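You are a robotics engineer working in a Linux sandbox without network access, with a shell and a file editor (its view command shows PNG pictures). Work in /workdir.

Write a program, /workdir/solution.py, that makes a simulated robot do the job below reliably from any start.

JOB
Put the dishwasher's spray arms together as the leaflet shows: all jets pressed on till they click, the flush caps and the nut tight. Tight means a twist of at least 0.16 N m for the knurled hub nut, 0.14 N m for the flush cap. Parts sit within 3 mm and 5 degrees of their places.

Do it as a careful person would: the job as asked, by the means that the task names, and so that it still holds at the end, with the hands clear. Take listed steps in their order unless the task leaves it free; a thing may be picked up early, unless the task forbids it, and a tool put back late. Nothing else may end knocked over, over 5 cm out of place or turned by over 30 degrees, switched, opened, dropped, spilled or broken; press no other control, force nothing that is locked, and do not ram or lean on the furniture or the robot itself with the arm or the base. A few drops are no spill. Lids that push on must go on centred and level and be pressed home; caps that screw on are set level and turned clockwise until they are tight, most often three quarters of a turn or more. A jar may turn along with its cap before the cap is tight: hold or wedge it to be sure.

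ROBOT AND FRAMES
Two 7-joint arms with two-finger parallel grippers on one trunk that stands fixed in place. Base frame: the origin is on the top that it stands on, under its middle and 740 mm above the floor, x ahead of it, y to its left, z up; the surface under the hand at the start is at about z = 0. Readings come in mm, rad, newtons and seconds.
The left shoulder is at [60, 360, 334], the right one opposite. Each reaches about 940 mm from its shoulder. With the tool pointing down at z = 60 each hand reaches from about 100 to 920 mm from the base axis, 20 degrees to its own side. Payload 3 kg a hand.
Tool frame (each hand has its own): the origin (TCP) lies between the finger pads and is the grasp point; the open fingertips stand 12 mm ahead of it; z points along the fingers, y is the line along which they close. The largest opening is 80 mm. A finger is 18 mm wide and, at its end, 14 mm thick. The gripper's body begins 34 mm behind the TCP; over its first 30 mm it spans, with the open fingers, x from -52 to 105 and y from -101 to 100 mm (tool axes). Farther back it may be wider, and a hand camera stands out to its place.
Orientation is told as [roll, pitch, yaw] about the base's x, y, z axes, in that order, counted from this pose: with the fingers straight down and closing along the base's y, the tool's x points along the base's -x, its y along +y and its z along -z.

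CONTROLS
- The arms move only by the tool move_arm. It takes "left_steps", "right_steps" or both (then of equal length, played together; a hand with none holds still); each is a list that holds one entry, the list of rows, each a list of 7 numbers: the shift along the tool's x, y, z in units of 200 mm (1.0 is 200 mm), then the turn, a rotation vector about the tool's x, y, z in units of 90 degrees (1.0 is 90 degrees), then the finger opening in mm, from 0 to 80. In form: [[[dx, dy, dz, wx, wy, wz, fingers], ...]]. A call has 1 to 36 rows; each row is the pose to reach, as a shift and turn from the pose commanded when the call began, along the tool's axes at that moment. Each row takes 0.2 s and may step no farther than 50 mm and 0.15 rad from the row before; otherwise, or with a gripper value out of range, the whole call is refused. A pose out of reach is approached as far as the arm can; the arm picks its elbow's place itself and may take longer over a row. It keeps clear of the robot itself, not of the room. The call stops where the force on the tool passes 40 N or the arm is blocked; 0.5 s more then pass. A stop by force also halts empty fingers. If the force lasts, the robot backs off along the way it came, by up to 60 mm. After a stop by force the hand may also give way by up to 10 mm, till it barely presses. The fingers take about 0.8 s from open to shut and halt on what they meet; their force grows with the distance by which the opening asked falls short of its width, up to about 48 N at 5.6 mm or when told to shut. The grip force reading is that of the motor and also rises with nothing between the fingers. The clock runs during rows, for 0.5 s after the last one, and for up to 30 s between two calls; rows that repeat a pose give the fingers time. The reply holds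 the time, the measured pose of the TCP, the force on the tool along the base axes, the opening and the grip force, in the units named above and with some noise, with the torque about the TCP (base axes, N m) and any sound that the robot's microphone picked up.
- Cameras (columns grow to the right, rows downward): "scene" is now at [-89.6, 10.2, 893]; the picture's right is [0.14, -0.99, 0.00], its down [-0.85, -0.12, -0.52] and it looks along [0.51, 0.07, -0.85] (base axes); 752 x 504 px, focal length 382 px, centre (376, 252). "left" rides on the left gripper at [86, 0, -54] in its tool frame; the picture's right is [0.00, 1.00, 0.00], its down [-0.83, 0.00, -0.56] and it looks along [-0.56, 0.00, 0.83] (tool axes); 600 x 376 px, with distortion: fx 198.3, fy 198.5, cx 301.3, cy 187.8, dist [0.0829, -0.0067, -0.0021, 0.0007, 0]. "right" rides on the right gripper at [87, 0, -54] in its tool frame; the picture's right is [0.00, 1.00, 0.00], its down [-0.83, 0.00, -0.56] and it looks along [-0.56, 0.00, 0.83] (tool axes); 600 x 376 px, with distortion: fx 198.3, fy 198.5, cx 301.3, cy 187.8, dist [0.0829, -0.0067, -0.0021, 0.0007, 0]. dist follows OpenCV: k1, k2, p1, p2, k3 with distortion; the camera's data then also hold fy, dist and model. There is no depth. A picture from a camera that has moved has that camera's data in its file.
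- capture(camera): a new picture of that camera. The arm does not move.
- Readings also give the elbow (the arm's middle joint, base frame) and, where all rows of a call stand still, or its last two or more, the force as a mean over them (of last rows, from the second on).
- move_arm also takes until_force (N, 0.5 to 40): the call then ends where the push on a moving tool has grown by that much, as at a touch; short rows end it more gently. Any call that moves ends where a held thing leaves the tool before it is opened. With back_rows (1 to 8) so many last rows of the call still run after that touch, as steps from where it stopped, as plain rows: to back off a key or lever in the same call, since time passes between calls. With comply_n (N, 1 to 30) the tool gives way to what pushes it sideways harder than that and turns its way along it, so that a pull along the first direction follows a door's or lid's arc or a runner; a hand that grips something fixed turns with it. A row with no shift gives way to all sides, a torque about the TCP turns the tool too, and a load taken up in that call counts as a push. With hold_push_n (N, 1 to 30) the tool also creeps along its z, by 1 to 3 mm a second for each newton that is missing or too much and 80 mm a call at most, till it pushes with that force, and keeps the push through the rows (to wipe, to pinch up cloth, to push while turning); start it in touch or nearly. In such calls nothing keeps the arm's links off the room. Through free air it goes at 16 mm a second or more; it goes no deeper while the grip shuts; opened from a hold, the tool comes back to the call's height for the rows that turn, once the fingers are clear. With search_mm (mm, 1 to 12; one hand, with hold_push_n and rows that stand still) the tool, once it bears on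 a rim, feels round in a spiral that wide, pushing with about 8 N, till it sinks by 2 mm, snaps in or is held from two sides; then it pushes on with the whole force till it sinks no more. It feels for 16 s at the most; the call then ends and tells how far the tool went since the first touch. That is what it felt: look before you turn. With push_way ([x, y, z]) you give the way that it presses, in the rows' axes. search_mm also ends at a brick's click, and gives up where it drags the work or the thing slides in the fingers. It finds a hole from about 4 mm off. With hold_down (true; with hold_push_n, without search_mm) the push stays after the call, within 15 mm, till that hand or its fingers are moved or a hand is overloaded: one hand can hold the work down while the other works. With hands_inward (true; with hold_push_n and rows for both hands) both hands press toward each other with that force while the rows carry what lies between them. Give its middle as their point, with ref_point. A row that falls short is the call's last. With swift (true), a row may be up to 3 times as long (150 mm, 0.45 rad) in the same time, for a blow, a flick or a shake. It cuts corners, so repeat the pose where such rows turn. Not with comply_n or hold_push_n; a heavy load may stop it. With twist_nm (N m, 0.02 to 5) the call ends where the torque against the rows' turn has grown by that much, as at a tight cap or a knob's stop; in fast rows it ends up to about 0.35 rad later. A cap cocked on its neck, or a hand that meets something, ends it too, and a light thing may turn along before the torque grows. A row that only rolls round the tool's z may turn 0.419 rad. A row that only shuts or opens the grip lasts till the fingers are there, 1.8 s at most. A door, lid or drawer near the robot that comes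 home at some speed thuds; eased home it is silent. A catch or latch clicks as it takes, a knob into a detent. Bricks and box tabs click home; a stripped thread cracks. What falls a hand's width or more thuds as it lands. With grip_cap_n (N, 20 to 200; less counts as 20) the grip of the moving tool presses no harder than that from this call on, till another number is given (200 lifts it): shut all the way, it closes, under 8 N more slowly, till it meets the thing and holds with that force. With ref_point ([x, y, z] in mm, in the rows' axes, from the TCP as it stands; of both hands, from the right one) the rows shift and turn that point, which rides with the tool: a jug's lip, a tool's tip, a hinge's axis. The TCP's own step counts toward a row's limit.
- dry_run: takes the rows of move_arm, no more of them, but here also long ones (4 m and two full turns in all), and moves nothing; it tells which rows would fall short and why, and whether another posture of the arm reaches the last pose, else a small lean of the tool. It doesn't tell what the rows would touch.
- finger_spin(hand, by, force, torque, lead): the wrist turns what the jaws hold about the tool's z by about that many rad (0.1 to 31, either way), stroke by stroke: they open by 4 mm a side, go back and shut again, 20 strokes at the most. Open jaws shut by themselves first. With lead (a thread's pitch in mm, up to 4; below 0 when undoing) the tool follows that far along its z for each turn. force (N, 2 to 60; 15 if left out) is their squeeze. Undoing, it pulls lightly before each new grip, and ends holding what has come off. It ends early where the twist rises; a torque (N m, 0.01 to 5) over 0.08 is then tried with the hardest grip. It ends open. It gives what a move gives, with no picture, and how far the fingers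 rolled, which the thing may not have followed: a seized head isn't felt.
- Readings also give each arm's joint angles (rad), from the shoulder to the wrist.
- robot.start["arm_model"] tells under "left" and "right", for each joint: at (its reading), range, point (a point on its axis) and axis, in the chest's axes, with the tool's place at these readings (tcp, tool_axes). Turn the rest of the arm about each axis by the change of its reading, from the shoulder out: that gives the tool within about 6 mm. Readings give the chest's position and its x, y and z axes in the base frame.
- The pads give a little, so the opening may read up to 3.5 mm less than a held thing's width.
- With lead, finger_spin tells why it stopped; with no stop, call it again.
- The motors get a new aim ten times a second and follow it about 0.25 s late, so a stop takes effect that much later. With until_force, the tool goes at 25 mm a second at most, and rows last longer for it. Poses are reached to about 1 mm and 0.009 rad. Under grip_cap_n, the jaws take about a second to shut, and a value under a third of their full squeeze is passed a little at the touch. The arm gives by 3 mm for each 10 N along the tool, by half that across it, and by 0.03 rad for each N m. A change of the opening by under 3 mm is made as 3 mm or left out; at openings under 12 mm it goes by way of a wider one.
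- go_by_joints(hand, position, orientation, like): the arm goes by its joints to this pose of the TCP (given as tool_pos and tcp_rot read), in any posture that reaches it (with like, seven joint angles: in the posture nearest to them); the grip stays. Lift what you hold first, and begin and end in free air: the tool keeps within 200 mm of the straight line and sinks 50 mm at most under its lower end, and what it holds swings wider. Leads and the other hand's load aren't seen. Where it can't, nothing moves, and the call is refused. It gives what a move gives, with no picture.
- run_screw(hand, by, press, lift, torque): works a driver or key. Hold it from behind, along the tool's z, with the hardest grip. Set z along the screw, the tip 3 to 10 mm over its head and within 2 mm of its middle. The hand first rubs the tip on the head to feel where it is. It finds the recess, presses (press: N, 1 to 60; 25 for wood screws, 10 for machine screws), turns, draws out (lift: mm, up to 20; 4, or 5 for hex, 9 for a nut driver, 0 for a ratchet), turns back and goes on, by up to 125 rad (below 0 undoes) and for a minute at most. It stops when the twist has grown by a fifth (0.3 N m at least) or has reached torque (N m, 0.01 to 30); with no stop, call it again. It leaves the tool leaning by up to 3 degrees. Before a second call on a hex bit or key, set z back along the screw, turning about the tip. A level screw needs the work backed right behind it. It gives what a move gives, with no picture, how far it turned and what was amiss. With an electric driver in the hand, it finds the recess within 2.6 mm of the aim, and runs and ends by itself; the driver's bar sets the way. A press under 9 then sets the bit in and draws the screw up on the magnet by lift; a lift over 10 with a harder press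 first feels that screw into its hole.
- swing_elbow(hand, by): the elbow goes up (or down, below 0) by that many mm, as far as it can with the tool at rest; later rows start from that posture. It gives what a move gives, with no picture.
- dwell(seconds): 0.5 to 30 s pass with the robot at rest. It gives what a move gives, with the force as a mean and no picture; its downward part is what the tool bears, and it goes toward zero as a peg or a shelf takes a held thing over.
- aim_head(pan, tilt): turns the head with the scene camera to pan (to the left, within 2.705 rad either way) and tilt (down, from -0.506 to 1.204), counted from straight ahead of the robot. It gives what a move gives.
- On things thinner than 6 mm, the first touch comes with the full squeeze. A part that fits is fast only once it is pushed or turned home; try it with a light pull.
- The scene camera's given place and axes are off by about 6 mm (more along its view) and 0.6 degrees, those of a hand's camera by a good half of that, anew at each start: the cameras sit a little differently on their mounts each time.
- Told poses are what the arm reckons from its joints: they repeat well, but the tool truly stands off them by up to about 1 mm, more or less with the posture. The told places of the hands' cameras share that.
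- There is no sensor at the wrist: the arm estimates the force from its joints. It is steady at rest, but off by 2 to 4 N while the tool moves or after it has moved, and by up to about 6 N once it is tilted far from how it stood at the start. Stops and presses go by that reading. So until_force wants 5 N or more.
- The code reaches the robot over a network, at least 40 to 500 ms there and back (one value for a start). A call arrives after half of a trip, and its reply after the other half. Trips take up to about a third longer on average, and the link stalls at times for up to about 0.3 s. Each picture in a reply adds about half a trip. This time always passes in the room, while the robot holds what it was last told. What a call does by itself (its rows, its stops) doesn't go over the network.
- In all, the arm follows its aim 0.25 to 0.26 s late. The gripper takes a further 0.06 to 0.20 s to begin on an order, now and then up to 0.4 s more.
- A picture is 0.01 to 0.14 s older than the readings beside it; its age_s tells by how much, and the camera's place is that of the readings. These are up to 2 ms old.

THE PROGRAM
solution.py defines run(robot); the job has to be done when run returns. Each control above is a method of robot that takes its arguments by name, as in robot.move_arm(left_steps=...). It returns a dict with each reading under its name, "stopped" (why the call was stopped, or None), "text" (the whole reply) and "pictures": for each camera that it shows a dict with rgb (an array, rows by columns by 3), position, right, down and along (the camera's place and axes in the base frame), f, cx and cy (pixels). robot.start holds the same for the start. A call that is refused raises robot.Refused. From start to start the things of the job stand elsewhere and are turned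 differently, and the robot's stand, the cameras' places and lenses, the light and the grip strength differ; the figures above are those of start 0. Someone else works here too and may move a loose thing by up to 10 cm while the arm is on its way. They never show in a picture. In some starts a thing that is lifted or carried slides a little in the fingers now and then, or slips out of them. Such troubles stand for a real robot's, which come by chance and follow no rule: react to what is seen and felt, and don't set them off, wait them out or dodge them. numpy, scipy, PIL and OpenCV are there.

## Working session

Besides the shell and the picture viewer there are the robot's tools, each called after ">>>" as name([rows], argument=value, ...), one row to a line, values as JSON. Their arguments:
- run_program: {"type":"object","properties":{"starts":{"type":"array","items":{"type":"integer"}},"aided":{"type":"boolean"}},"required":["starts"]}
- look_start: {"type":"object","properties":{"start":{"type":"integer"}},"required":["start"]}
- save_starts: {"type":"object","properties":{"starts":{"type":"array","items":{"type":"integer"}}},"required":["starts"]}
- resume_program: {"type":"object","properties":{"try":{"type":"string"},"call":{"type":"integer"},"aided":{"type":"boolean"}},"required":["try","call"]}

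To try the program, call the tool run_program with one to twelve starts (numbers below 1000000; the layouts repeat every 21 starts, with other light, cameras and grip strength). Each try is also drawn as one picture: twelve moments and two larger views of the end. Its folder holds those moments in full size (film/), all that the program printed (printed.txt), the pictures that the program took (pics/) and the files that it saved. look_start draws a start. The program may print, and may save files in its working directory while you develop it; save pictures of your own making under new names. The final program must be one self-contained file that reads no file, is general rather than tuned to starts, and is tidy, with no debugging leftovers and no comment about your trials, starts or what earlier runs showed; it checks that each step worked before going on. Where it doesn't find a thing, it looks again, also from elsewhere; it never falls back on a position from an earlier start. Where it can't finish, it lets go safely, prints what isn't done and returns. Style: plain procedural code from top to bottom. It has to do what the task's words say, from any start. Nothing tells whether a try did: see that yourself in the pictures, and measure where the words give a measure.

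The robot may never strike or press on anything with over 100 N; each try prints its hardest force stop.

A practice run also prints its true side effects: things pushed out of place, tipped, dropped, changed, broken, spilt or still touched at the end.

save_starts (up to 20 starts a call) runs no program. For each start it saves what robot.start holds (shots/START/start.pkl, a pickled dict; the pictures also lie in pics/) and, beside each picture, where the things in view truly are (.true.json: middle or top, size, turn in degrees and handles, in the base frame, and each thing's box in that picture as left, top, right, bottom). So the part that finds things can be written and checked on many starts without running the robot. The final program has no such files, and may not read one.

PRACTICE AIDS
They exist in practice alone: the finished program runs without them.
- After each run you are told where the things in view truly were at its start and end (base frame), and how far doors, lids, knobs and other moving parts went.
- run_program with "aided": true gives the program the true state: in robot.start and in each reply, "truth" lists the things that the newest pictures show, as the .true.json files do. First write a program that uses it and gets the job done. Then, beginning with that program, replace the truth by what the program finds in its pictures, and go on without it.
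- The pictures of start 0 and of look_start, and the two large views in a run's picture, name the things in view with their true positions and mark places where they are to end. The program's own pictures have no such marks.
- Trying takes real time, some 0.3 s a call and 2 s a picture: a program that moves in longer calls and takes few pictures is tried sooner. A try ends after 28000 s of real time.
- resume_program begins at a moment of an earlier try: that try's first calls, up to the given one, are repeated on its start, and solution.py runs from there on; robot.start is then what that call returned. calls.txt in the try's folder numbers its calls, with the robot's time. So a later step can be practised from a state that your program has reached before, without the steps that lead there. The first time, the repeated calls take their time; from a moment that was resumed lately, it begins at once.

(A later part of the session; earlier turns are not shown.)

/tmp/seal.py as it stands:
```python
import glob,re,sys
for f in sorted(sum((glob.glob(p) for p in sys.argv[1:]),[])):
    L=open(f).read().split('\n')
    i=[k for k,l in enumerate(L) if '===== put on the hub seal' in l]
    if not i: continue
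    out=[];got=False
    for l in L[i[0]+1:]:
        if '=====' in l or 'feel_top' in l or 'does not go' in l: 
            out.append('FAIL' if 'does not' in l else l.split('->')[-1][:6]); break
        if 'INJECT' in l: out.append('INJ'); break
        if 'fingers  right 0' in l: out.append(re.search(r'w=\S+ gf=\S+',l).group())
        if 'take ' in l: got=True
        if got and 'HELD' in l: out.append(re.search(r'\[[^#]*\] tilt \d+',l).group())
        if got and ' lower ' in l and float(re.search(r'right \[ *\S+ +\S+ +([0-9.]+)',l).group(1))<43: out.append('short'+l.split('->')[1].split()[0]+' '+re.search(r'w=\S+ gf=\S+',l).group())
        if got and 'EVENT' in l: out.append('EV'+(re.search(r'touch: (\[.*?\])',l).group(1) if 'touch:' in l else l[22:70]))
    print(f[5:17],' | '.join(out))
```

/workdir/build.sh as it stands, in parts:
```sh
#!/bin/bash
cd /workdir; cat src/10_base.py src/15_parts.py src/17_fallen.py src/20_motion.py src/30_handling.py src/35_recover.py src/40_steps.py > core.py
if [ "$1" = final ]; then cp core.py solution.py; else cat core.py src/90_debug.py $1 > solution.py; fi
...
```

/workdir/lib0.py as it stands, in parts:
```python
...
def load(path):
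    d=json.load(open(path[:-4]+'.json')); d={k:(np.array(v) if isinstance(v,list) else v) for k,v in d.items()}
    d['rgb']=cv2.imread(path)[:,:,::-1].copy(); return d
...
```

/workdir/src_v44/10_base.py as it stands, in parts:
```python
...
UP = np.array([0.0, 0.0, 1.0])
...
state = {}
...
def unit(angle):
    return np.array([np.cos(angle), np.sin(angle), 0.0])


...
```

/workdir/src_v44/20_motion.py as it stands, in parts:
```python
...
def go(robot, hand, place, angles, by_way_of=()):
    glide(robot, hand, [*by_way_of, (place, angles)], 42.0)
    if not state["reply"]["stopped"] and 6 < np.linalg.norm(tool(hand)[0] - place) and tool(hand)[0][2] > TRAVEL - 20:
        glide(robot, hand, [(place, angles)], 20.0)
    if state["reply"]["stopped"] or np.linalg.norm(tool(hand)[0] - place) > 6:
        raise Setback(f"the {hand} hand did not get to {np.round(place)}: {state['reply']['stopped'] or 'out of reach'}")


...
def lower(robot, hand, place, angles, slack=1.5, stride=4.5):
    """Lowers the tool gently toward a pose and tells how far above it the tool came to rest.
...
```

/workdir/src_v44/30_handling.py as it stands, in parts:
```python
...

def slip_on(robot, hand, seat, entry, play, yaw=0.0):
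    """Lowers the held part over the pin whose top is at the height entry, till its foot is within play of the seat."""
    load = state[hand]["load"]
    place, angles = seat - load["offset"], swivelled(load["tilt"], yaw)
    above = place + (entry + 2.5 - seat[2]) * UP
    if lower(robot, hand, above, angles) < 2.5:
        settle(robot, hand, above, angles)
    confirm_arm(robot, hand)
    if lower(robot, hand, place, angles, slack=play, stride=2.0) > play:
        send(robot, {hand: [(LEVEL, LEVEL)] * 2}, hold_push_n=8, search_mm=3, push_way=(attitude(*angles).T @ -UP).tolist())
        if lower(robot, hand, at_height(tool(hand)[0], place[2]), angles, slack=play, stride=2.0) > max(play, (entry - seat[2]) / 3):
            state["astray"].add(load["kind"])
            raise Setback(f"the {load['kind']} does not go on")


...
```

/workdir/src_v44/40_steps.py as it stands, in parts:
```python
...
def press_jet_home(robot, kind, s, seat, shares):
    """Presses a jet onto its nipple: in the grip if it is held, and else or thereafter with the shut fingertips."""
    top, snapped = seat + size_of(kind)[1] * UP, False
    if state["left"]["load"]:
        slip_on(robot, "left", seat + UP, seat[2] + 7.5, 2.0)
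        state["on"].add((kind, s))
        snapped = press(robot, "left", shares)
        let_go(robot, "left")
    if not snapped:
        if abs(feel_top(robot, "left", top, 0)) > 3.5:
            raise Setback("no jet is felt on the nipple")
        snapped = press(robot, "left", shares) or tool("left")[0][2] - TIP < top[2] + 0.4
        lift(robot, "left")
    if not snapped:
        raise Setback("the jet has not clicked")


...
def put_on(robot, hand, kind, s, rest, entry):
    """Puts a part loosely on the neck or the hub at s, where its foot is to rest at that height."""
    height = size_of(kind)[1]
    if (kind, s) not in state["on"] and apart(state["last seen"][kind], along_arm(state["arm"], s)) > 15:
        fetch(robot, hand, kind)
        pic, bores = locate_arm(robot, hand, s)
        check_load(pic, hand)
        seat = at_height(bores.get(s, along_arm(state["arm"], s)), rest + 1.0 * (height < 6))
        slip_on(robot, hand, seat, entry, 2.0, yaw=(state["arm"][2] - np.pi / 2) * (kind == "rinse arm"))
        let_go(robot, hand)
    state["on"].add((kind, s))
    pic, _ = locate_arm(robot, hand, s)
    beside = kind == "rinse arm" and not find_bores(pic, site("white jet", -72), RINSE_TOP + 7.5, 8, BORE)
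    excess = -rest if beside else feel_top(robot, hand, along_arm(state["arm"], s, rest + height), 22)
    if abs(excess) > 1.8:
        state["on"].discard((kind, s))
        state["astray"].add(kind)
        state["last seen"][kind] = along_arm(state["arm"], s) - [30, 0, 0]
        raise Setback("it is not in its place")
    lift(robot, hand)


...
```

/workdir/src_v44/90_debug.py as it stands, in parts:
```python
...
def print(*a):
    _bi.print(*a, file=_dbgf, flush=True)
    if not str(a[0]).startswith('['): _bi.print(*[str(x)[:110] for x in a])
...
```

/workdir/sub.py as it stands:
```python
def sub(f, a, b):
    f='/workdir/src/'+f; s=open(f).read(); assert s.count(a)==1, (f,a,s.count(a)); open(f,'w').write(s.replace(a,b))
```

```bash
cd /workdir && python3 /tmp/seal.py 'runs/04[2-4]*/dbg.txt' | cut -c1-260; ls runs/044_135*; awk '/===== put on the hub seal/{f=1} f{print; n++} n>45{exit}' runs/044_135*/dbg.txt | cut -c1-260
```

```text
042_start116 w=26.9 gf=17.0 | INJ
042_start117 w=27.6 gf=15.7 | [ 0.4 -0.4  0.2] tilt 0 | [ 1.  -0.4  0.1] tilt 1 | short17.80 w=33.8 gf=23.5 | EV[0.0, -1.0, -19.5] | short-0.60 w=34.1 gf=18.5 | short3.80 w=22.0 gf=0.1 |  -0.20
042_start118 w=27.6 gf=15.9 | [-1.  -0.4  0.2] tilt 1 | [-1.1  0.7  0.7] tilt 1 | short15.60 w=34.0 gf=21.3 | EV[1.8, -0.3, -2.7] | short12.80 w=34.0 gf=21.2 | FAIL
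042_start120 w=28.8 gf=13.0 | [-1.   0.4 -0.2] tilt 1 | [-0.6  0.3 -0.1] tilt 1 | short0.50 w=33.8 gf=21.7 | short3.50 w=22.0 gf=0.2 |  -0.50
042_start121 w=28.1 gf=14.1 | [ 0.5  0.2 -0.2] tilt 0 | [ 0.3 -0.7 -0.1] tilt 0 | short15.90 w=34.0 gf=21.8 | EV[-1.4, 4.2, -16.7] | short-0.10 w=34.0 gf=21.1 | short3.90 w=22.1 gf=0.1 |  -0.10
042_start122 w=26.7 gf=17.0 | [ 0.4 -0.7  0.1] tilt 1 | [0.3 0.4 0.3] tilt 1 | short0.00 w=33.3 gf=21.2 | short3.70 w=21.6 gf=0.1 |  -0.30
042_start123 w=27.3 gf=16.5 | [ 0.7 -0.5  0. ] tilt 0 | [-0.1  0.6  0.4] tilt 0 | short-0.80 w=33.9 gf=21.3 | short3.70 w=22.2 gf=0.1 |  -0.30
042_start124 w=28.1 gf=18.0 | [0.  0.2 0.4] tilt 0 | [0.1 0.4 0.4] tilt 0 | short1.30 w=34.0 gf=21.5 | short4.10 w=22.0 gf=0.1 |  0.10 
042_start125 w=28.1 gf=19.8 | [-0.2 -0.3  0. ] tilt 0 | [-0.1  0.2 -0.3] tilt 0 | short0.00 w=33.0 gf=21.2 | short4.30 w=22.1 gf=0.1 |  0.30 
042_start130 w=27.0 gf=16.2 | [ 0.5 -0.7 -0. ] tilt 0 | [0.1 0.4 0.7] tilt 0 | short0.10 w=34.0 gf=20.4 | short3.90 w=21.9 gf=0.1 |  -0.10
042_start134 w=27.4 gf=20.3 | [-0.3 -0.2 -0.7] tilt 0 | [-0.7 -0.4 -0.6] tilt 0 | short0.60 w=34.0 gf=21.2 | short3.70 w=21.4 gf=0.1 |  -0.30
043_start116 w=28.6 gf=17.8 | [ 1.2 -0.6 -0.9] tilt 0 | [ 1.1  0.8 -0.4] tilt 0 | short0.60 w=34.0 gf=22.2 | short4.40 w=22.1 gf=0.0 |  0.40 
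043_start117 w=27.3 gf=16.7 | [0.9 0.6 0.2] tilt 0 | [0.9 0.6 0.5] tilt 0 | short0.20 w=34.1 gf=21.2 | short3.70 w=22.3 gf=0.0 |  -0.30
043_start118 w=27.6 gf=15.6 | [-1.  -0.2 -0.4] tilt 0 | [-0.8  0.7 -0.4] tilt 0 | short0.50 w=34.0 gf=20.4 | EVstopped': 'stopped in row 6 (right hand): the fo | short3.90 w=21.2 gf=0.2 |  -0.10
043_start120 w=28.1 gf=16.6 | [-0.   0.5  0.4] tilt 0 | [ 0.3 -0.  -0.5] tilt 0 | short0.70 w=33.8 gf=20.8 | short3.80 w=22.0 gf=0.0 |  -0.20
043_start121 w=26.9 gf=17.7 | [ 0.1  0.2 -0.5] tilt 0 | [-0.2 -0.7 -0.2] tilt 0 | short0.40 w=33.8 gf=23.6 | short3.90 w=22.3 gf=0.1 |  -0.10
043_start122 w=26.4 gf=20.0 | [ 0.3 -0.1  0.4] tilt 0 | [0.7 0.3 0. ] tilt 0 | short-0.60 w=33.8 gf=22.3 | short3.70 w=22.1 gf=0.0 |  -0.30
043_start123 w=27.3 gf=16.2 | [ 1.   0.4 -0.3] tilt 0 | [ 0.2  0.4 -0.5] tilt 1 | short0.40 w=34.2 gf=19.4 | short4.00 w=23.4 gf=0.1 |  0.00 
043_start124 w=29.1 gf=16.7 | [ 0.1  0.4 -0.4] tilt 1 | [ 0.5 -1.5 -0.4] tilt 1 | short-0.20 w=33.1 gf=21.1 | short3.90 w=22.1 gf=0.0 |  -0.10
043_start125 w=28.1 gf=18.4 | [ 0.7 -0.4  0.2] tilt 0 | [ 0.1 -1.2 -0.8] tilt 0 | short-0.40 w=34.0 gf=22.0 | short4.10 w=22.1 gf=0.6 |  0.10 
043_start130 w=28.9 gf=13.0 | [0.7 0.4 0.3] tilt 0 | [ 0.7  0.6 -0.4] tilt 0 | EVstopped': 'stopped in row 12 (right hand): the f | short0.40 w=34.0 gf=20.9 | short4.00 w=21.9 gf=0.1 |  0.00 
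043_start134 w=27.4 gf=19.8 | [-0.5 -0.8 -0.3] tilt 1 | [ 0.4  1.  -0.7] tilt 1 | short16.40 w=33.4 gf=21.0 | EV[-1.2, 1.9, -2.9] | short14.30 w=33.4 gf=20.7 | FAIL
044_start119 w=27.7 gf=19.1 | INJ
044_start121 w=26.9 gf=15.7 | [ 0.  -0.1 -0.3] tilt 0 | [-0.7 -0.3 -0. ] tilt 0 | short0.30 w=33.8 gf=21.9 | short4.10 w=21.8 gf=0.1 |  0.10 
044_start126 w=27.7 gf=18.4 | [0.7 0.1 0.5] tilt 0 | [1.2 0.3 0.7] tilt 0 | short0.20 w=33.9 gf=20.2 | short3.50 w=21.8 gf=0.1 |  -0.50
044_start127 w=29.4 gf=10.5 | [-0.2 -0.2  0.1] tilt 1 | [ 0.5  0.4 -0. ] tilt 1 | short-0.60 w=34.1 gf=21.1 | short3.70 w=22.1 gf=0.0 |  -0.30
044_start128 w=28.3 gf=18.1 | [ 0.5  0.3 -0.8] tilt 0 | [ 0.1 -0.6 -0.3] tilt 0 | short0.30 w=34.1 gf=23.1 | short4.00 w=22.1 gf=0.1 |  0.00 
044_start129 w=27.9 gf=17.9 | [-0.9  0.4 -0.3] tilt 1 | [-0.3  0.4 -0. ] tilt 1 | short17.70 w=33.8 gf=21.8 | EV[-0.1, 3.5, 0.0] | short-1.10 w=33.8 gf=21.4 | short4.10 w=22.3 gf=0.1 |  0.10 
044_start131 w=28.6 gf=13.1 | [-0.4  0.1 -0.4] tilt 1 | [-0.6 -0.4 -0.4] tilt 1 | short-0.80 w=33.8 gf=21.1 | short3.80 w=21.8 gf=0.1 |  -0.20
044_start132 w=28.2 gf=15.7 | [-0.7  0.3 -0.7] tilt 1 | [-0.2  0.7  0.5] tilt 1 | short-0.50 w=33.9 gf=22.9 | short3.50 w=21.9 gf=0.1 |  -0.50
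044_start133 w=27.9 gf=17.0 | [ 0.8  0.3 -0.3] tilt 0 | [0.8 0.4 0.1] tilt 0 | short19.70 w=34.1 gf=21.4 | EV[-0.2, -0.2, -19.5] | short-0.20 w=34.1 gf=21.7 | short3.70 w=22.0 gf=0.0 |  -0.30
044_start135 w=28.9 gf=11.6 | [-1.   0.2 -0. ] tilt 1 | [-0.5 -0.1 -0.1] tilt 1 | short18.80 w=33.8 gf=20.1 | EV[-0.1, 1.6, -5.4] | short12.50 w=33.8 gf=19.8 | FAIL
044_start136 w=26.6 gf=15.7 | [-1.1  0.  -0. ] tilt 0 | [-0.5 -0.1 -0.5] tilt 0 | short0.20 w=33.8 gf=20.7 | short4.00 w=22.0 gf=0.0 |  0.00 
044_start137 w=28.4 gf=18.8 | [ 1.  -0.3  0.1] tilt 0 | [ 1.5 -0.9 -0.3] tilt 0 | short0.50 w=34.0 gf=21.5 | short4.20 w=22.0 gf=0.1 |  0.20 ls: cannot access 'runs/044_135*': No such file or directory
awk: fatal: cannot open file `runs/044_135*/dbg.txt' for reading: No such file or directory
```

```bash
cd /workdir && ls runs | tail -14; awk '/===== put on the hub seal/{f=1} f{print; n++} n>45{exit}' runs/044_start135/dbg.txt | cut -c1-260; echo; awk '/===== put on the hub seal/{f=1} f{print; n++} n>32{exit}' runs/043_start130/dbg.txt | cut -c1-300
```

```text
043_start130
043_start134
044_start119
044_start121
044_start126
044_start127
044_start128
044_start129
044_start131
044_start132
044_start133
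044_start135
044_start136
044_start137
[  785.7 #538] ===== put on the hub seal (cpu 31)
[  798.1 #548] closer hub seal [ 344.86 -264.52   12.  ] tri [ 345.08 -264.43   11.65] 0.16
[  802.1 #549] lower  right [ 344.86 -264.52   36.4 ] [0. 0. 0.] -> 0.30 p=[ 345.1 -264.3   36.7] F=[-0.4, -0.3, -1.0] Tz=0.05 w=43.4 gf=0.0
[  803.3 #551] closer hub seal [ 344.86 -264.52   12.  ] tri [ 344.89 -264.29   12.45] 0.3
[  805.6 #552] lower  right [ 344.86 -264.52   24.4 ] [0. 0. 0.] -> -0.20 p=[ 345.  -264.2   24.2] F=[-1.1, -0.6, 0.8] Tz=-0.01 w=43.4 gf=0.2
[  807.1 #553] fingers  right 0 -> None p=[ 344.9 -264.3   24.2] F=[-1.3, -0.6, 1.0] Tz=-0.01 w=28.9 gf=11.6
[  807.1 #553] grasp  right hub seal [ 344.86 -264.52   12.  ] [ 344.86 -264.52   24.4 ] [0. 0. 0.] -> True 
[  807.1 #553] take  right hub seal -> right 
[  812.9 #557] HELD hub seal true-assumed [-1.   0.2 -0. ] tilt 1
[  812.9 #557] locate_arm  right 0 -> ({..},{..}) arm=[453.4 109.9] 92.0
[  812.9 #557] check_load {..} right -> None 
[  816.8 #558] lower  right [453.42 109.91  64.7 ] [0. 0. 0.] -> -0.10 p=[453.9 110.1  64.6] F=[-0.5, -1.4, -0.4] Tz=-0.06 w=33.8 gf=19.8
[  819.9 #562] HELD hub seal true-assumed [-0.5 -0.1 -0.1] tilt 1
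[  823.6 #564] lower  right [453.42 109.91  41.2 ] [0. 0. 0.] -> 18.80 p=[454.  110.2  60. ] F=[-0.2, -0.6, -1.1] Tz=-0.01 w=33.8 gf=20.1
[  840.9 #565] EVENT {'text': ['the right tool went since the first touch: [-0.1, 1.6, -5.4]']} [453.6, 112.0, 53.7] [-4.2, -2.3, 4.5] 33.5
[  842.2 #566] lower  right [453.6 112.   41.2] [0. 0. 0.] -> 12.50 p=[454.  111.5  53.7] F=[-2.8, -0.7, -0.7] Tz=-0.21 w=33.8 gf=19.8
put on the hub seal: the hub seal does not go on
[  852.6 #570] lower  right [ 344.9 -264.5   34.2] [0. 0. 0.] -> 0.40 p=[ 344.4 -264.4   34.6] F=[-1.5, 0.1, -0.8] Tz=0.08 w=33.3 gf=17.3
[  854.8 #571] lower  right [ 344.9 -264.5   22.7] [0. 0. 0.] -> 3.00 p=[ 344.7 -264.4   25.7] F=[-0.7, -0.8, -1.5] Tz=0.0 w=33.3 gf=17.3
[  856.4 #572] fingers  right 41.30 -> None p=[ 344.7 -264.4   25.8] F=[-0.8, -1.0, -1.6] Tz=0.0 w=41.1 gf=0.0
[  908.0 #613] JOINTS right [0.56, -0.62, -0.632, 2.883, -0.478, 0.848, 0.358] -> [-0.037, -0.529, 0.049, 2.909, 0.037, 0.759, -0.023] [384.6, -358.5, 220.1] None
[  957.0 #650] fit [478.8 -96.1  25.4] [-179.  173.] score 0.28
[  957.0 #650] fit [483.  -74.2  40. ] [125. 112.] score 0.18
[  957.0 #650] fit [ 471.2 -123.3   40.5] [-144.  103.] score 0.18
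[  957.0 #650] examine  right hub seal [ 502.5 -101.5   12. ] -> () TRUE []
[  979.8 #659] fit [ 344.6 -265.3   11.5] [127. 175.] score 0.46
[  979.8 #659] fit [ 370.2 -269.7   15. ] [ 75. 118.] score 0.27
[  979.8 #659] fit [ 388.8 -268.3   17.8] [24. 82.] score 0.36
[  979.8 #659] examine  right hub seal [ 349.  -264.5   12. ] -> (([ 344.6  -265.27   11.48],[0. 0. 1.])) TRUE [([344.0, -265.0, 14.0], 0)]
[  979.8 #659] recover  right hub seal -> [ 344.6  -265.27   11.48] 
[  998.1 #668] closer hub seal [ 344.4  -264.99   12.  ] tri [ 344.46 -265.     11.88] 0.18
[ 1002.2 #669] lower  right [ 344.4  -264.99   36.4 ] [0. 0. 0.] -> 0.10 p=[ 344.7 -265.3   36.5] F=[-0.5, -0.8, -2.3] Tz=0.1 w=44.2 gf=0.1
[ 1007.4 #675] closer hub seal [ 344.4  -264.99   12.  ] tri [ 344.09 -264.95   12.63] 0.19
[ 1009.6 #676] lower  right [ 344.4  -264.99   24.4 ] [0. 0. 0.] -> 0.50 p=[ 344.7 -264.9   24.9] F=[-1.1, -1.4, -0.2] Tz=0.11 w=44.2 gf=0.0
[ 1011.8 #677] fingers  right 0 -> None p=[ 344.7 -265.    25. ] F=[-1.0, -1.2, -0.3] Tz=0.11 w=26.5 gf=15.9
[ 1011.8 #677] grasp  right hub seal [ 344.4  -264.99   12.  ] [ 344.4  -264.99   24.4 ] [0. 0. 0.] -> True 
[ 1011.8 #677] take  right hub seal -> right 
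[ 1014.6 #679] EVENT {'stopped': 'stopped in row 4 (right hand): the held thing left the tool; the commanded pose is now the measured one', 'heard': 'thud'} [374.0, -163.4, 109.4] [-1.7, -2.6, -1.8] 14.3
put on the hub seal: the hub seal slipped out of the fingers
[ 1015.7 #680] fingers  right 22.30 -> None p=[ 374.  -163.1  109.5] F=[-1.2, -2.1, -1.9] Tz=0.06 w=22.6 gf=0.1
[ 1116.5 #755] fit [478.9 -96.2  25.4] [161. 178.] score 0.27
[ 1116.5 #755] fit [484.2 -76.1  39.1] [135. 110.] score 0.17
[ 1116.5 #755] fit [477.4 -60.1  43.2] [-140.  125.] score 0.17
[ 1116.5 #755] examine  right hub seal [ 504. -100.   12.] -> () TRUE []
[ 1140.1 #764] fit [ 363.2 -196.    19. ] [110. 103.] score 0.32
[ 1140.1 #764] fit [ 342.9 -190.6   21.9] [ 75. 125.] score 0.33

[   88.2 #50] ===== put on the hub seal (cpu 7)
[   98.5 #53] JOINTS left [0.264, -0.541, -0.693, 2.819, -0.478, 0.815, -0.012] -> [-0.367, -0.438, 0.0, 2.841, -0.007, 0.74, -0.36] [384.6, 484.7, 219.6] None
[  110.1 #62] closer hub seal [ 327.07 -360.55   12.  ] tri [ 327.45 -360.84   11.72] 0.26
[  114.7 #63] lower  right [ 327.07 -360.55   36.4 ] [0.   0.16 0.  ] -> 0.00 p=[ 326.9 -360.7   36.4] F=[0.4, 0.8, 1.4] Tz=-0.03 w=43.7 gf=0.2
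[  116.2 #65] closer hub seal [ 327.07 -360.55   12.  ] tri [ 327.41 -360.72   11.86] 0.25
[  119.0 #66] lower  right [ 327.07 -360.55   24.4 ] [0.   0.16 0.  ] -> -0.20 p=[ 327.7 -361.    24.2] F=[0.5, -0.5, 2.0] Tz=0.15 w=43.7 gf=0.1
[  120.8 #67] fingers  right 0 -> None p=[ 327.4 -361.    24.3] F=[0.4, -0.5, 2.1] Tz=0.16 w=28.9 gf=13.0
[  120.8 #67] grasp  right hub seal [ 327.07 -360.55   12.  ] [ 327.07 -360.55   24.4 ] [0.   0.16 0.  ] -> True 
[  120.8 #67] take  right hub seal -> right 
[  128.8 #71] HELD hub seal true-assumed [0.7 0.4 0.3] tilt 0
[  128.8 #71] locate_arm  right 0 -> ({..},{..}) arm=[419.1  17.4] 85.0
[  128.8 #71] check_load {..} right -> None 
[  133.4 #72] lower  right [419.46  17.78  64.8 ] [0.   0.16 0.  ] -> -0.10 p=[419.6  17.8  64.7] F=[0.3, -0.8, 4.1] Tz=-0.08 w=34.0 gf=20.1
[  134.9 #74] HELD hub seal true-assumed [ 0.7  0.6 -0.4] tilt 0
[  139.3 #75] EVENT {'stopped': 'stopped in row 12 (right hand): the force on the tool passed its limit at 40 N (the readings are from after the stop); the commanded pose is now the measured one'} [419.6, 17.6, 41.7] [0.6, 2.0, 0.3] 34.0
[  139.3 #75] lower  right [419.46  17.78  41.3 ] [0.   0.16 0.  ] -> 0.40 p=[419.6  17.6  41.7] F=[0.6, 2.0, 0.3] Tz=0.09 w=34.0 gf=20.9
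[  141.2 #76] fingers  right 42.00 -> None p=[419.5  17.6  41.5] F=[0.6, 2.0, 0.5] Tz=0.1 w=42.1 gf=0.2
[  144.3 #79] locate_arm  right 0 -> ({..},{..}) arm=[419.2  17.7] 85.0
[  149.1 #80] lower  right [419.24  17.74  50.4 ] [0. 0. 0.] -> 0.70 p=[419.9  17.5  51.1] F=[1.0, 0.3, 4.6] Tz=0.04 w=21.9 gf=0.0
[  151.6 #81] lower  right [419.24  17.74  40.4 ] [0. 0. 0.] -> 4.00 p=[418.6  17.6  44.4] F=[0.5, 0.4, 5.6] Tz=-0.01 w=21.9 gf=0.1
[  151.6 #81] feel_top  right [419.24  17.74  32.  ] 22 -> 0.00 p=[418.6  17.6  44.4] F=[0.5, 0.4, 5.6] Tz=-0.01 w=21.9 gf=0.1
[  153.3 #82] ===== put on the rinse arm (cpu 9)
[  167.6 #91] closer rinse arm [ 439.01 -283.34    4.  ] tri [ 439.05 -283.17    3.85] 0.17
[  171.9 #92] lower  right [ 439.01 -283.34   40.4 ] [0. 0. 0.] -> 0.20 p=[ 438.7 -283.2   40.6] F=[-0.9, 0.0, 2.0] Tz=0.08 w=48.1 gf=0.0
[  174.1 #93] lower  right [ 439.01 -283.34   24.9 ] [0. 0. 0.] -> 0.20 p=[ 438.5 -283.8   25.1] F=[-0.1, 2.4, 1.0] Tz=0.13 w=48.1 gf=0.0
[  176.0 #94] fingers  right 0 -> None p=[ 438.5 -283.6   25.2] F=[0.1, 2.4, 1.1] Tz=0.12 w=39.7 gf=36.7
[  176.0 #94] grasp  right rinse arm [ 439.01 -283.34    4.  ] [ 439.01 -283.34   24.9 ] [0. 0. 0.] -> True 
[  176.0 #94] take  right rinse arm -> right 
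[  182.8 #98] HELD rinse arm true-assumed [ 0.5  0.  -0.8] tilt 0
[  182.8 #98] locate_arm  right 0 -> ({..},{..}) arm=[419.3  17.7] 85.0
[  182.8 #98] check_load {..} right -> None 
INJECT turned by -0.17681922779125894
[  186.6 #99] lower  right [418.82  17.7   73.7 ] [-0.26  0.    0.  ] -> -0.50 p=[419.1  17.   73.2] F=[1.3, -0.1, -1.4] Tz=-0.03 w=39.7 gf=36.8
```

```bash
cd /workdir && ls shots | head -30; python3 - <<'E'
import json,glob
f=sorted(glob.glob('shots/0/pics/*scene*.true.json')+glob.glob('shots/*/pics/*scene*.true.json'))[0]
d=json.load(open(f))
for t in (d if isinstance(d,list) else d.get('things',d)):
    print({k:v for k,v in t.items() if k!='box'})
E
```

```text
0
1
10
11
12
13
14
15
16
17
18
19
2
3
4
5
6
7
8
9
{'name': 'wash arm', 'centre': [482.0, 114.0, 34.0], 'size': [456.0, 84.0, 68.0], 'yaw': -88.0, 'tilt': 0, 'foot_top_z': [0.0, 68.0]}
{'name': 'hub seal', 'centre': [365.0, -265.0, 14.0], 'size': [35.0, 35.0, 4.0], 'yaw': -89.0, 'tilt': 0, 'foot_top_z': [12.0, 16.0]}
{'name': 'rinse arm', 'centre': [476.0, -186.0, 15.0], 'size': [40.0, 276.0, 23.0], 'yaw': -89.0, 'tilt': 0, 'foot_top_z': [4.0, 27.0]}
{'name': 'bearing washer', 'centre': [419.0, -264.0, 14.0], 'size': [30.0, 30.0, 4.0], 'yaw': -89.0, 'tilt': 0, 'foot_top_z': [12.0, 16.0]}
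{'name': 'knurled hub nut', 'centre': [477.0, -263.0, 11.0], 'size': [34.0, 34.0, 14.0], 'yaw': -89.0, 'tilt': 0, 'foot_top_z': [4.0, 18.0]}
{'name': 'blue wash jet', 'centre': [338.0, 523.0, 13.0], 'size': [21.0, 21.0, 17.0], 'yaw': -88.0, 'tilt': 0, 'foot_top_z': [4.0, 21.0]}
{'name': 'blue wash jet', 'centre': [350.0, 369.0, 9.0], 'size': [21.0, 21.0, 17.0], 'yaw': 54.0, 'tilt': 0, 'foot_top_z': [0.0, 17.0]}
{'name': 'blue wash jet', 'centre': [396.0, 525.0, 13.0], 'size': [21.0, 21.0, 17.0], 'yaw': -88.0, 'tilt': 0, 'foot_top_z': [4.0, 21.0]}
{'name': 'blue wash jet', 'centre': [502.0, 450.0, 13.0], 'size': [21.0, 21.0, 17.0], 'yaw': 107.0, 'tilt': 0, 'foot_top_z': [4.0, 21.0]}
{'name': 'blue wash jet', 'centre': [453.0, 527.0, 13.0], 'size': [21.0, 21.0, 17.0], 'yaw': -88.0, 'tilt': 0, 'foot_top_z': [4.0, 21.0]}
{'name': 'blue wash jet', 'centre': [519.0, 371.0, 9.0], 'size': [21.0, 21.0, 17.0], 'yaw': -4.0, 'tilt': 0, 'foot_top_z': [0.0, 17.0]}
{'name': 'flush cap', 'centre': [537.0, -263.0, 11.0], 'size': [32.0, 32.0, 14.0], 'yaw': -89.0, 'tilt': 0, 'foot_top_z': [4.0, 18.0]}
{'name': 'flush cap', 'centre': [595.0, -262.0, 11.0], 'size': [32.0, 32.0, 14.0], 'yaw': -89.0, 'tilt': 0, 'foot_top_z': [4.0, 18.0]}
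{'name': 'red rinse jet', 'centre': [510.0, 529.0, 13.0], 'size': [18.0, 18.0, 17.0], 'yaw': -88.0, 'tilt': 0, 'foot_top_z': [4.0, 21.0]}
{'name': 'white rinse jet', 'centre': [584.0, 314.0, 9.0], 'size': [18.0, 18.0, 17.0], 'yaw': 49.0, 'tilt': 0, 'foot_top_z': [0.0, 17.0]}
{'name': 'white rinse jet', 'centre': [568.0, 531.0, 13.0], 'size': [18.0, 18.0, 17.0], 'yaw': -88.0, 'tilt': 0, 'foot_top_z': [4.0, 21.0]}
```

```bash
cd /workdir && ls runs/043_start118; grep -rl "hardest" runs/043_start118 | head; awk '/===== put on the hub seal/{f=1} f{print; n++} n>22{exit}' runs/043_start118/dbg.txt | cut -c1-300 | tail -12; echo; grep -h "passed its limit" runs/04[2-4]*/dbg.txt | wc -l; for f in runs/04[2-4]*/dbg.txt; do awk -v f=$f '/=====/{s=$0} /passed its limit/{print f, substr(s,15,50), "|", substr($0,1,60), substr($0,length($0)-48)}' $f; done
```

```text
calls.txt
dbg.txt
film
film.png
joints.txt
log.pkl
pics
printed.txt
saved.pkl
solution.py
[  120.2 #75] check_load {..} right -> None 
[  124.3 #76] lower  right [425.74   8.39  64.8 ] [0. 0. 0.] -> 0.20 p=[426.2   8.1  65. ] F=[-0.5, 0.7, 0.1] Tz=0.19 w=34.0 gf=20.0
[  129.9 #82] HELD hub seal true-assumed [-0.8  0.7 -0.4] tilt 0
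[  133.7 #83] lower  right [425.74   8.39  41.3 ] [0. 0. 0.] -> 0.50 p=[426.5   8.6  41.8] F=[0.5, -2.0, 0.2] Tz=0.11 w=34.0 gf=20.4
[  134.9 #84] fingers  right 42.00 -> None p=[426.5   8.6  41.8] F=[0.7, -2.0, 0.3] Tz=0.11 w=42.0 gf=0.1
[  137.7 #87] locate_arm  right 0 -> ({..},{..}) arm=[426.8   8.6] 85.0
[  142.1 #88] lower  right [426.78   8.57  50.4 ] [0. 0. 0.] -> -0.20 p=[426.8   8.6  50.2] F=[-0.1, -1.7, 1.1] Tz=0.15 w=21.2 gf=0.1
[  144.1 #89] EVENT {'stopped': 'stopped in row 6 (right hand): the force on the tool passed its limit at 40 N (the readings are from after the stop); the commanded pose is now the measured one'} [426.6, 8.6, 44.3] [-0.8, -1.3, 1.4] 21.2
[  144.1 #89] lower  right [426.78   8.57  40.4 ] [0. 0. 0.] -> 3.90 p=[426.6   8.6  44.3] F=[-0.8, -1.3, 1.4] Tz=0.1 w=21.2 gf=0.2
[  144.1 #89] feel_top  right [426.78   8.57  32.  ] 22 -> -0.10 p=[426.6   8.6  44.3] F=[-0.8, -1.3, 1.4] Tz=0.1 w=21.2 gf=0.2
[  145.7 #90] ===== put on the rinse arm (cpu 9)
[  156.8 #99] closer rinse arm [ 488.2  -293.26    4.  ] tri [ 488.52 -293.27    3.46] 0.09

8
runs/042_start117/dbg.txt  ===== press on the blue jet at 154 mm (cpu 15) | [  437.3 #327] EVENT {'stopped': 'stopped in row 1 (left han d one'} [539.6, 268.8, 31.9] [2.0, 3.0, 0.0] 35.0
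runs/042_start124/dbg.txt  ===== press on the red jet at 124 mm (cpu 57) | [ 1307.8 #990] EVENT {'stopped': 'stopped in row 1 (right ha snap'} [540.6, -94.0, 66.8] [0.1, -1.2, 0.6] 17.5
runs/043_start118/dbg.txt ===== put on the hub seal (cpu 7) | [  144.1 #89] EVENT {'stopped': 'stopped in row 6 (right han d one'} [426.6, 8.6, 44.3] [-0.8, -1.3, 1.4] 21.2
runs/043_start118/dbg.txt ===== put on the rinse arm (cpu 9) | [  288.3 #150] EVENT {'stopped': 'stopped in row 34 (right h ne'} [387.3, -232.6, 32.2] [-1.9, -1.1, 1.2] 29.6
runs/043_start130/dbg.txt ===== put on the hub seal (cpu 7) | [  139.3 #75] EVENT {'stopped': 'stopped in row 12 (right ha ed one'} [419.6, 17.6, 41.7] [0.6, 2.0, 0.3] 34.0
runs/044_start131/dbg.txt  ===== put on the left flush cap (cpu 27) | [  740.4 #431] EVENT {'stopped': 'stopped in row 6 (right ha ne'} [303.9, -92.1, 14.7] [-1.8, -1.2, -0.4] 30.8
runs/044_start135/dbg.txt  ===== put on the hub seal (cpu 31) | [ 1398.4 #873] EVENT {'stopped': 'stopped in row 7 (right ha ne'} [479.6, -92.0, 32.3] [-0.3, -0.6, -1.0] 41.6
runs/044_start135/dbg.txt  ===== put on the hub seal (cpu 31) | [ 1522.6 #942] EVENT {'stopped': 'stopped in row 7 (right ha ne'} [483.3, -88.7, 32.6] [-0.2, -1.4, -0.4] 41.6
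```

```bash
cd /workdir && cat > /tmp/e.py <<'E'
from sub import sub
sub('30_handling.py', '''def slip_on(robot, hand, seat, entry, play, yaw=0.0):
    """Lowers the held part over the pin whose top is at the height entry, till its foot is within play of the seat."""
    load = state[hand]["load"]
''', '''def slip_on(robot, hand, seat, entry, yaw=0.0):
    """Lowers the held part over the pin whose top is at the height entry, down to its seat.

    The seal is oval in the grip and may stick once it is on the pin; it slides on when it is let go.
    """
    load = state[hand]["load"]
    play = entry - 3 - seat[2] if load["kind"] == "hub seal" else 2.0
''')
sub('30_handling.py', '''    if lower(robot, hand, place, angles, slack=play, stride=2.0) > play:''', '''    if lower(robot, hand, place, angles, slack=2.0, stride=2.0) > play:''')
sub('30_handling.py', '''angles, slack=play, stride=2.0) > max(play''', '''angles, slack=2.0, stride=2.0) > max(play''')
sub('40_steps.py', 'slip_on(robot, "left", seat + UP, seat[2] + 7.5, 2.0)', 'slip_on(robot, "left", seat + UP, seat[2] + 7.5)')
sub('40_steps.py', 'slip_on(robot, hand, seat, entry, 2.0, yaw=', 'slip_on(robot, hand, seat, entry, yaw=')
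E
python3 /tmp/e.py; cat inject.py; cat > seal_exp.py <<'E'

# ---- practice only: the seal is aimed a little beside the spindle
_plan = plan
def plan():
    return [s for s in _plan() if 'calibrate the right' in s[0] or 'hub seal' in s[0]]
_slip_on = slip_on
EXP = {'done': False}
def slip_on(robot, hand, seat, entry, yaw=0.0):
    if not EXP['done']:
        EXP['done'] = True
        rng = np.random.default_rng(int(abs(robot.start['left_tool_pos'][1]) * 10) + 1)
        miss = rng.uniform(0.5, 1.8) * unit(rng.uniform(0, 6.28))
        print('[ aim off by', miss)
        seat = seat + miss
    return _slip_on(robot, hand, seat, entry, yaw)
E
./build.sh seal_exp.py
```

```text
# ---- practice only: lets parts fall while they are carried
_mv = _Spy.move_arm
INJ = {'rng': None, 'load': None, 'at': None, 'done': set()}
def _inject(s, **k):
    if INJ['rng'] is None: INJ['rng'] = np.random.default_rng(int(abs(s.start['left_tool_pos'][0]) * 10) + SEED)
    rng = INJ['rng']
    if state['reply']['t'] > 3600: raise RuntimeError('practice time is up')
    for h in HANDS:
        load = state[h]['load']
        if load and h + '_steps' in k and set(k) <= {h + '_steps', 'until_force'}:
            if INJ['load'] is not load:
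                INJ['load'] = load
                INJ['at'] = int(rng.choice(WHEN)) if DBG['step'] not in INJ['done'] and rng.random() < CHANCE.get(load['kind'], 0.3) else None
                INJ['done'].add(DBG['step'])
            if INJ['at'] is not None:
                INJ['at'] -= 1
                if INJ['at'] < 0 or 'until_force' in k:
                    INJ['at'] = None
                    rows = [list(r) for r in k[h + '_steps'][0]][:26]
                    j = int(rng.integers(len(rows)))
                    if 'until_force' in k: j = j * 2 // 3; rows = rows[:j + 1]
                    n = len(rows)
                    rows += [list(rows[-1]) for _ in range(9)]
                    for r in rows[j:j + 3]: r[6] = PARTS[load['kind']]['width'] + 10
                    print(_t(), 'INJECT', load['kind'], 'row', j, 'of', n, 'from', tool(h)[0], 'descent' if 'until_force' in k else '')
                    k = {h + '_steps': [rows]}
    return _mv(s, **k)
_Spy.move_arm = _inject
SEED = 5
WHEN = [0, 0, 1, 1, 99]
CHANCE = {"blue jet": 0.04, "white jet": 0.15, "red jet": 0.15, "flush cap": 0.1, "hub seal": 0.15, "washer": 0.15, "hub nut": 0.15, "rinse arm": 0.6}
1519 solution.py
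```

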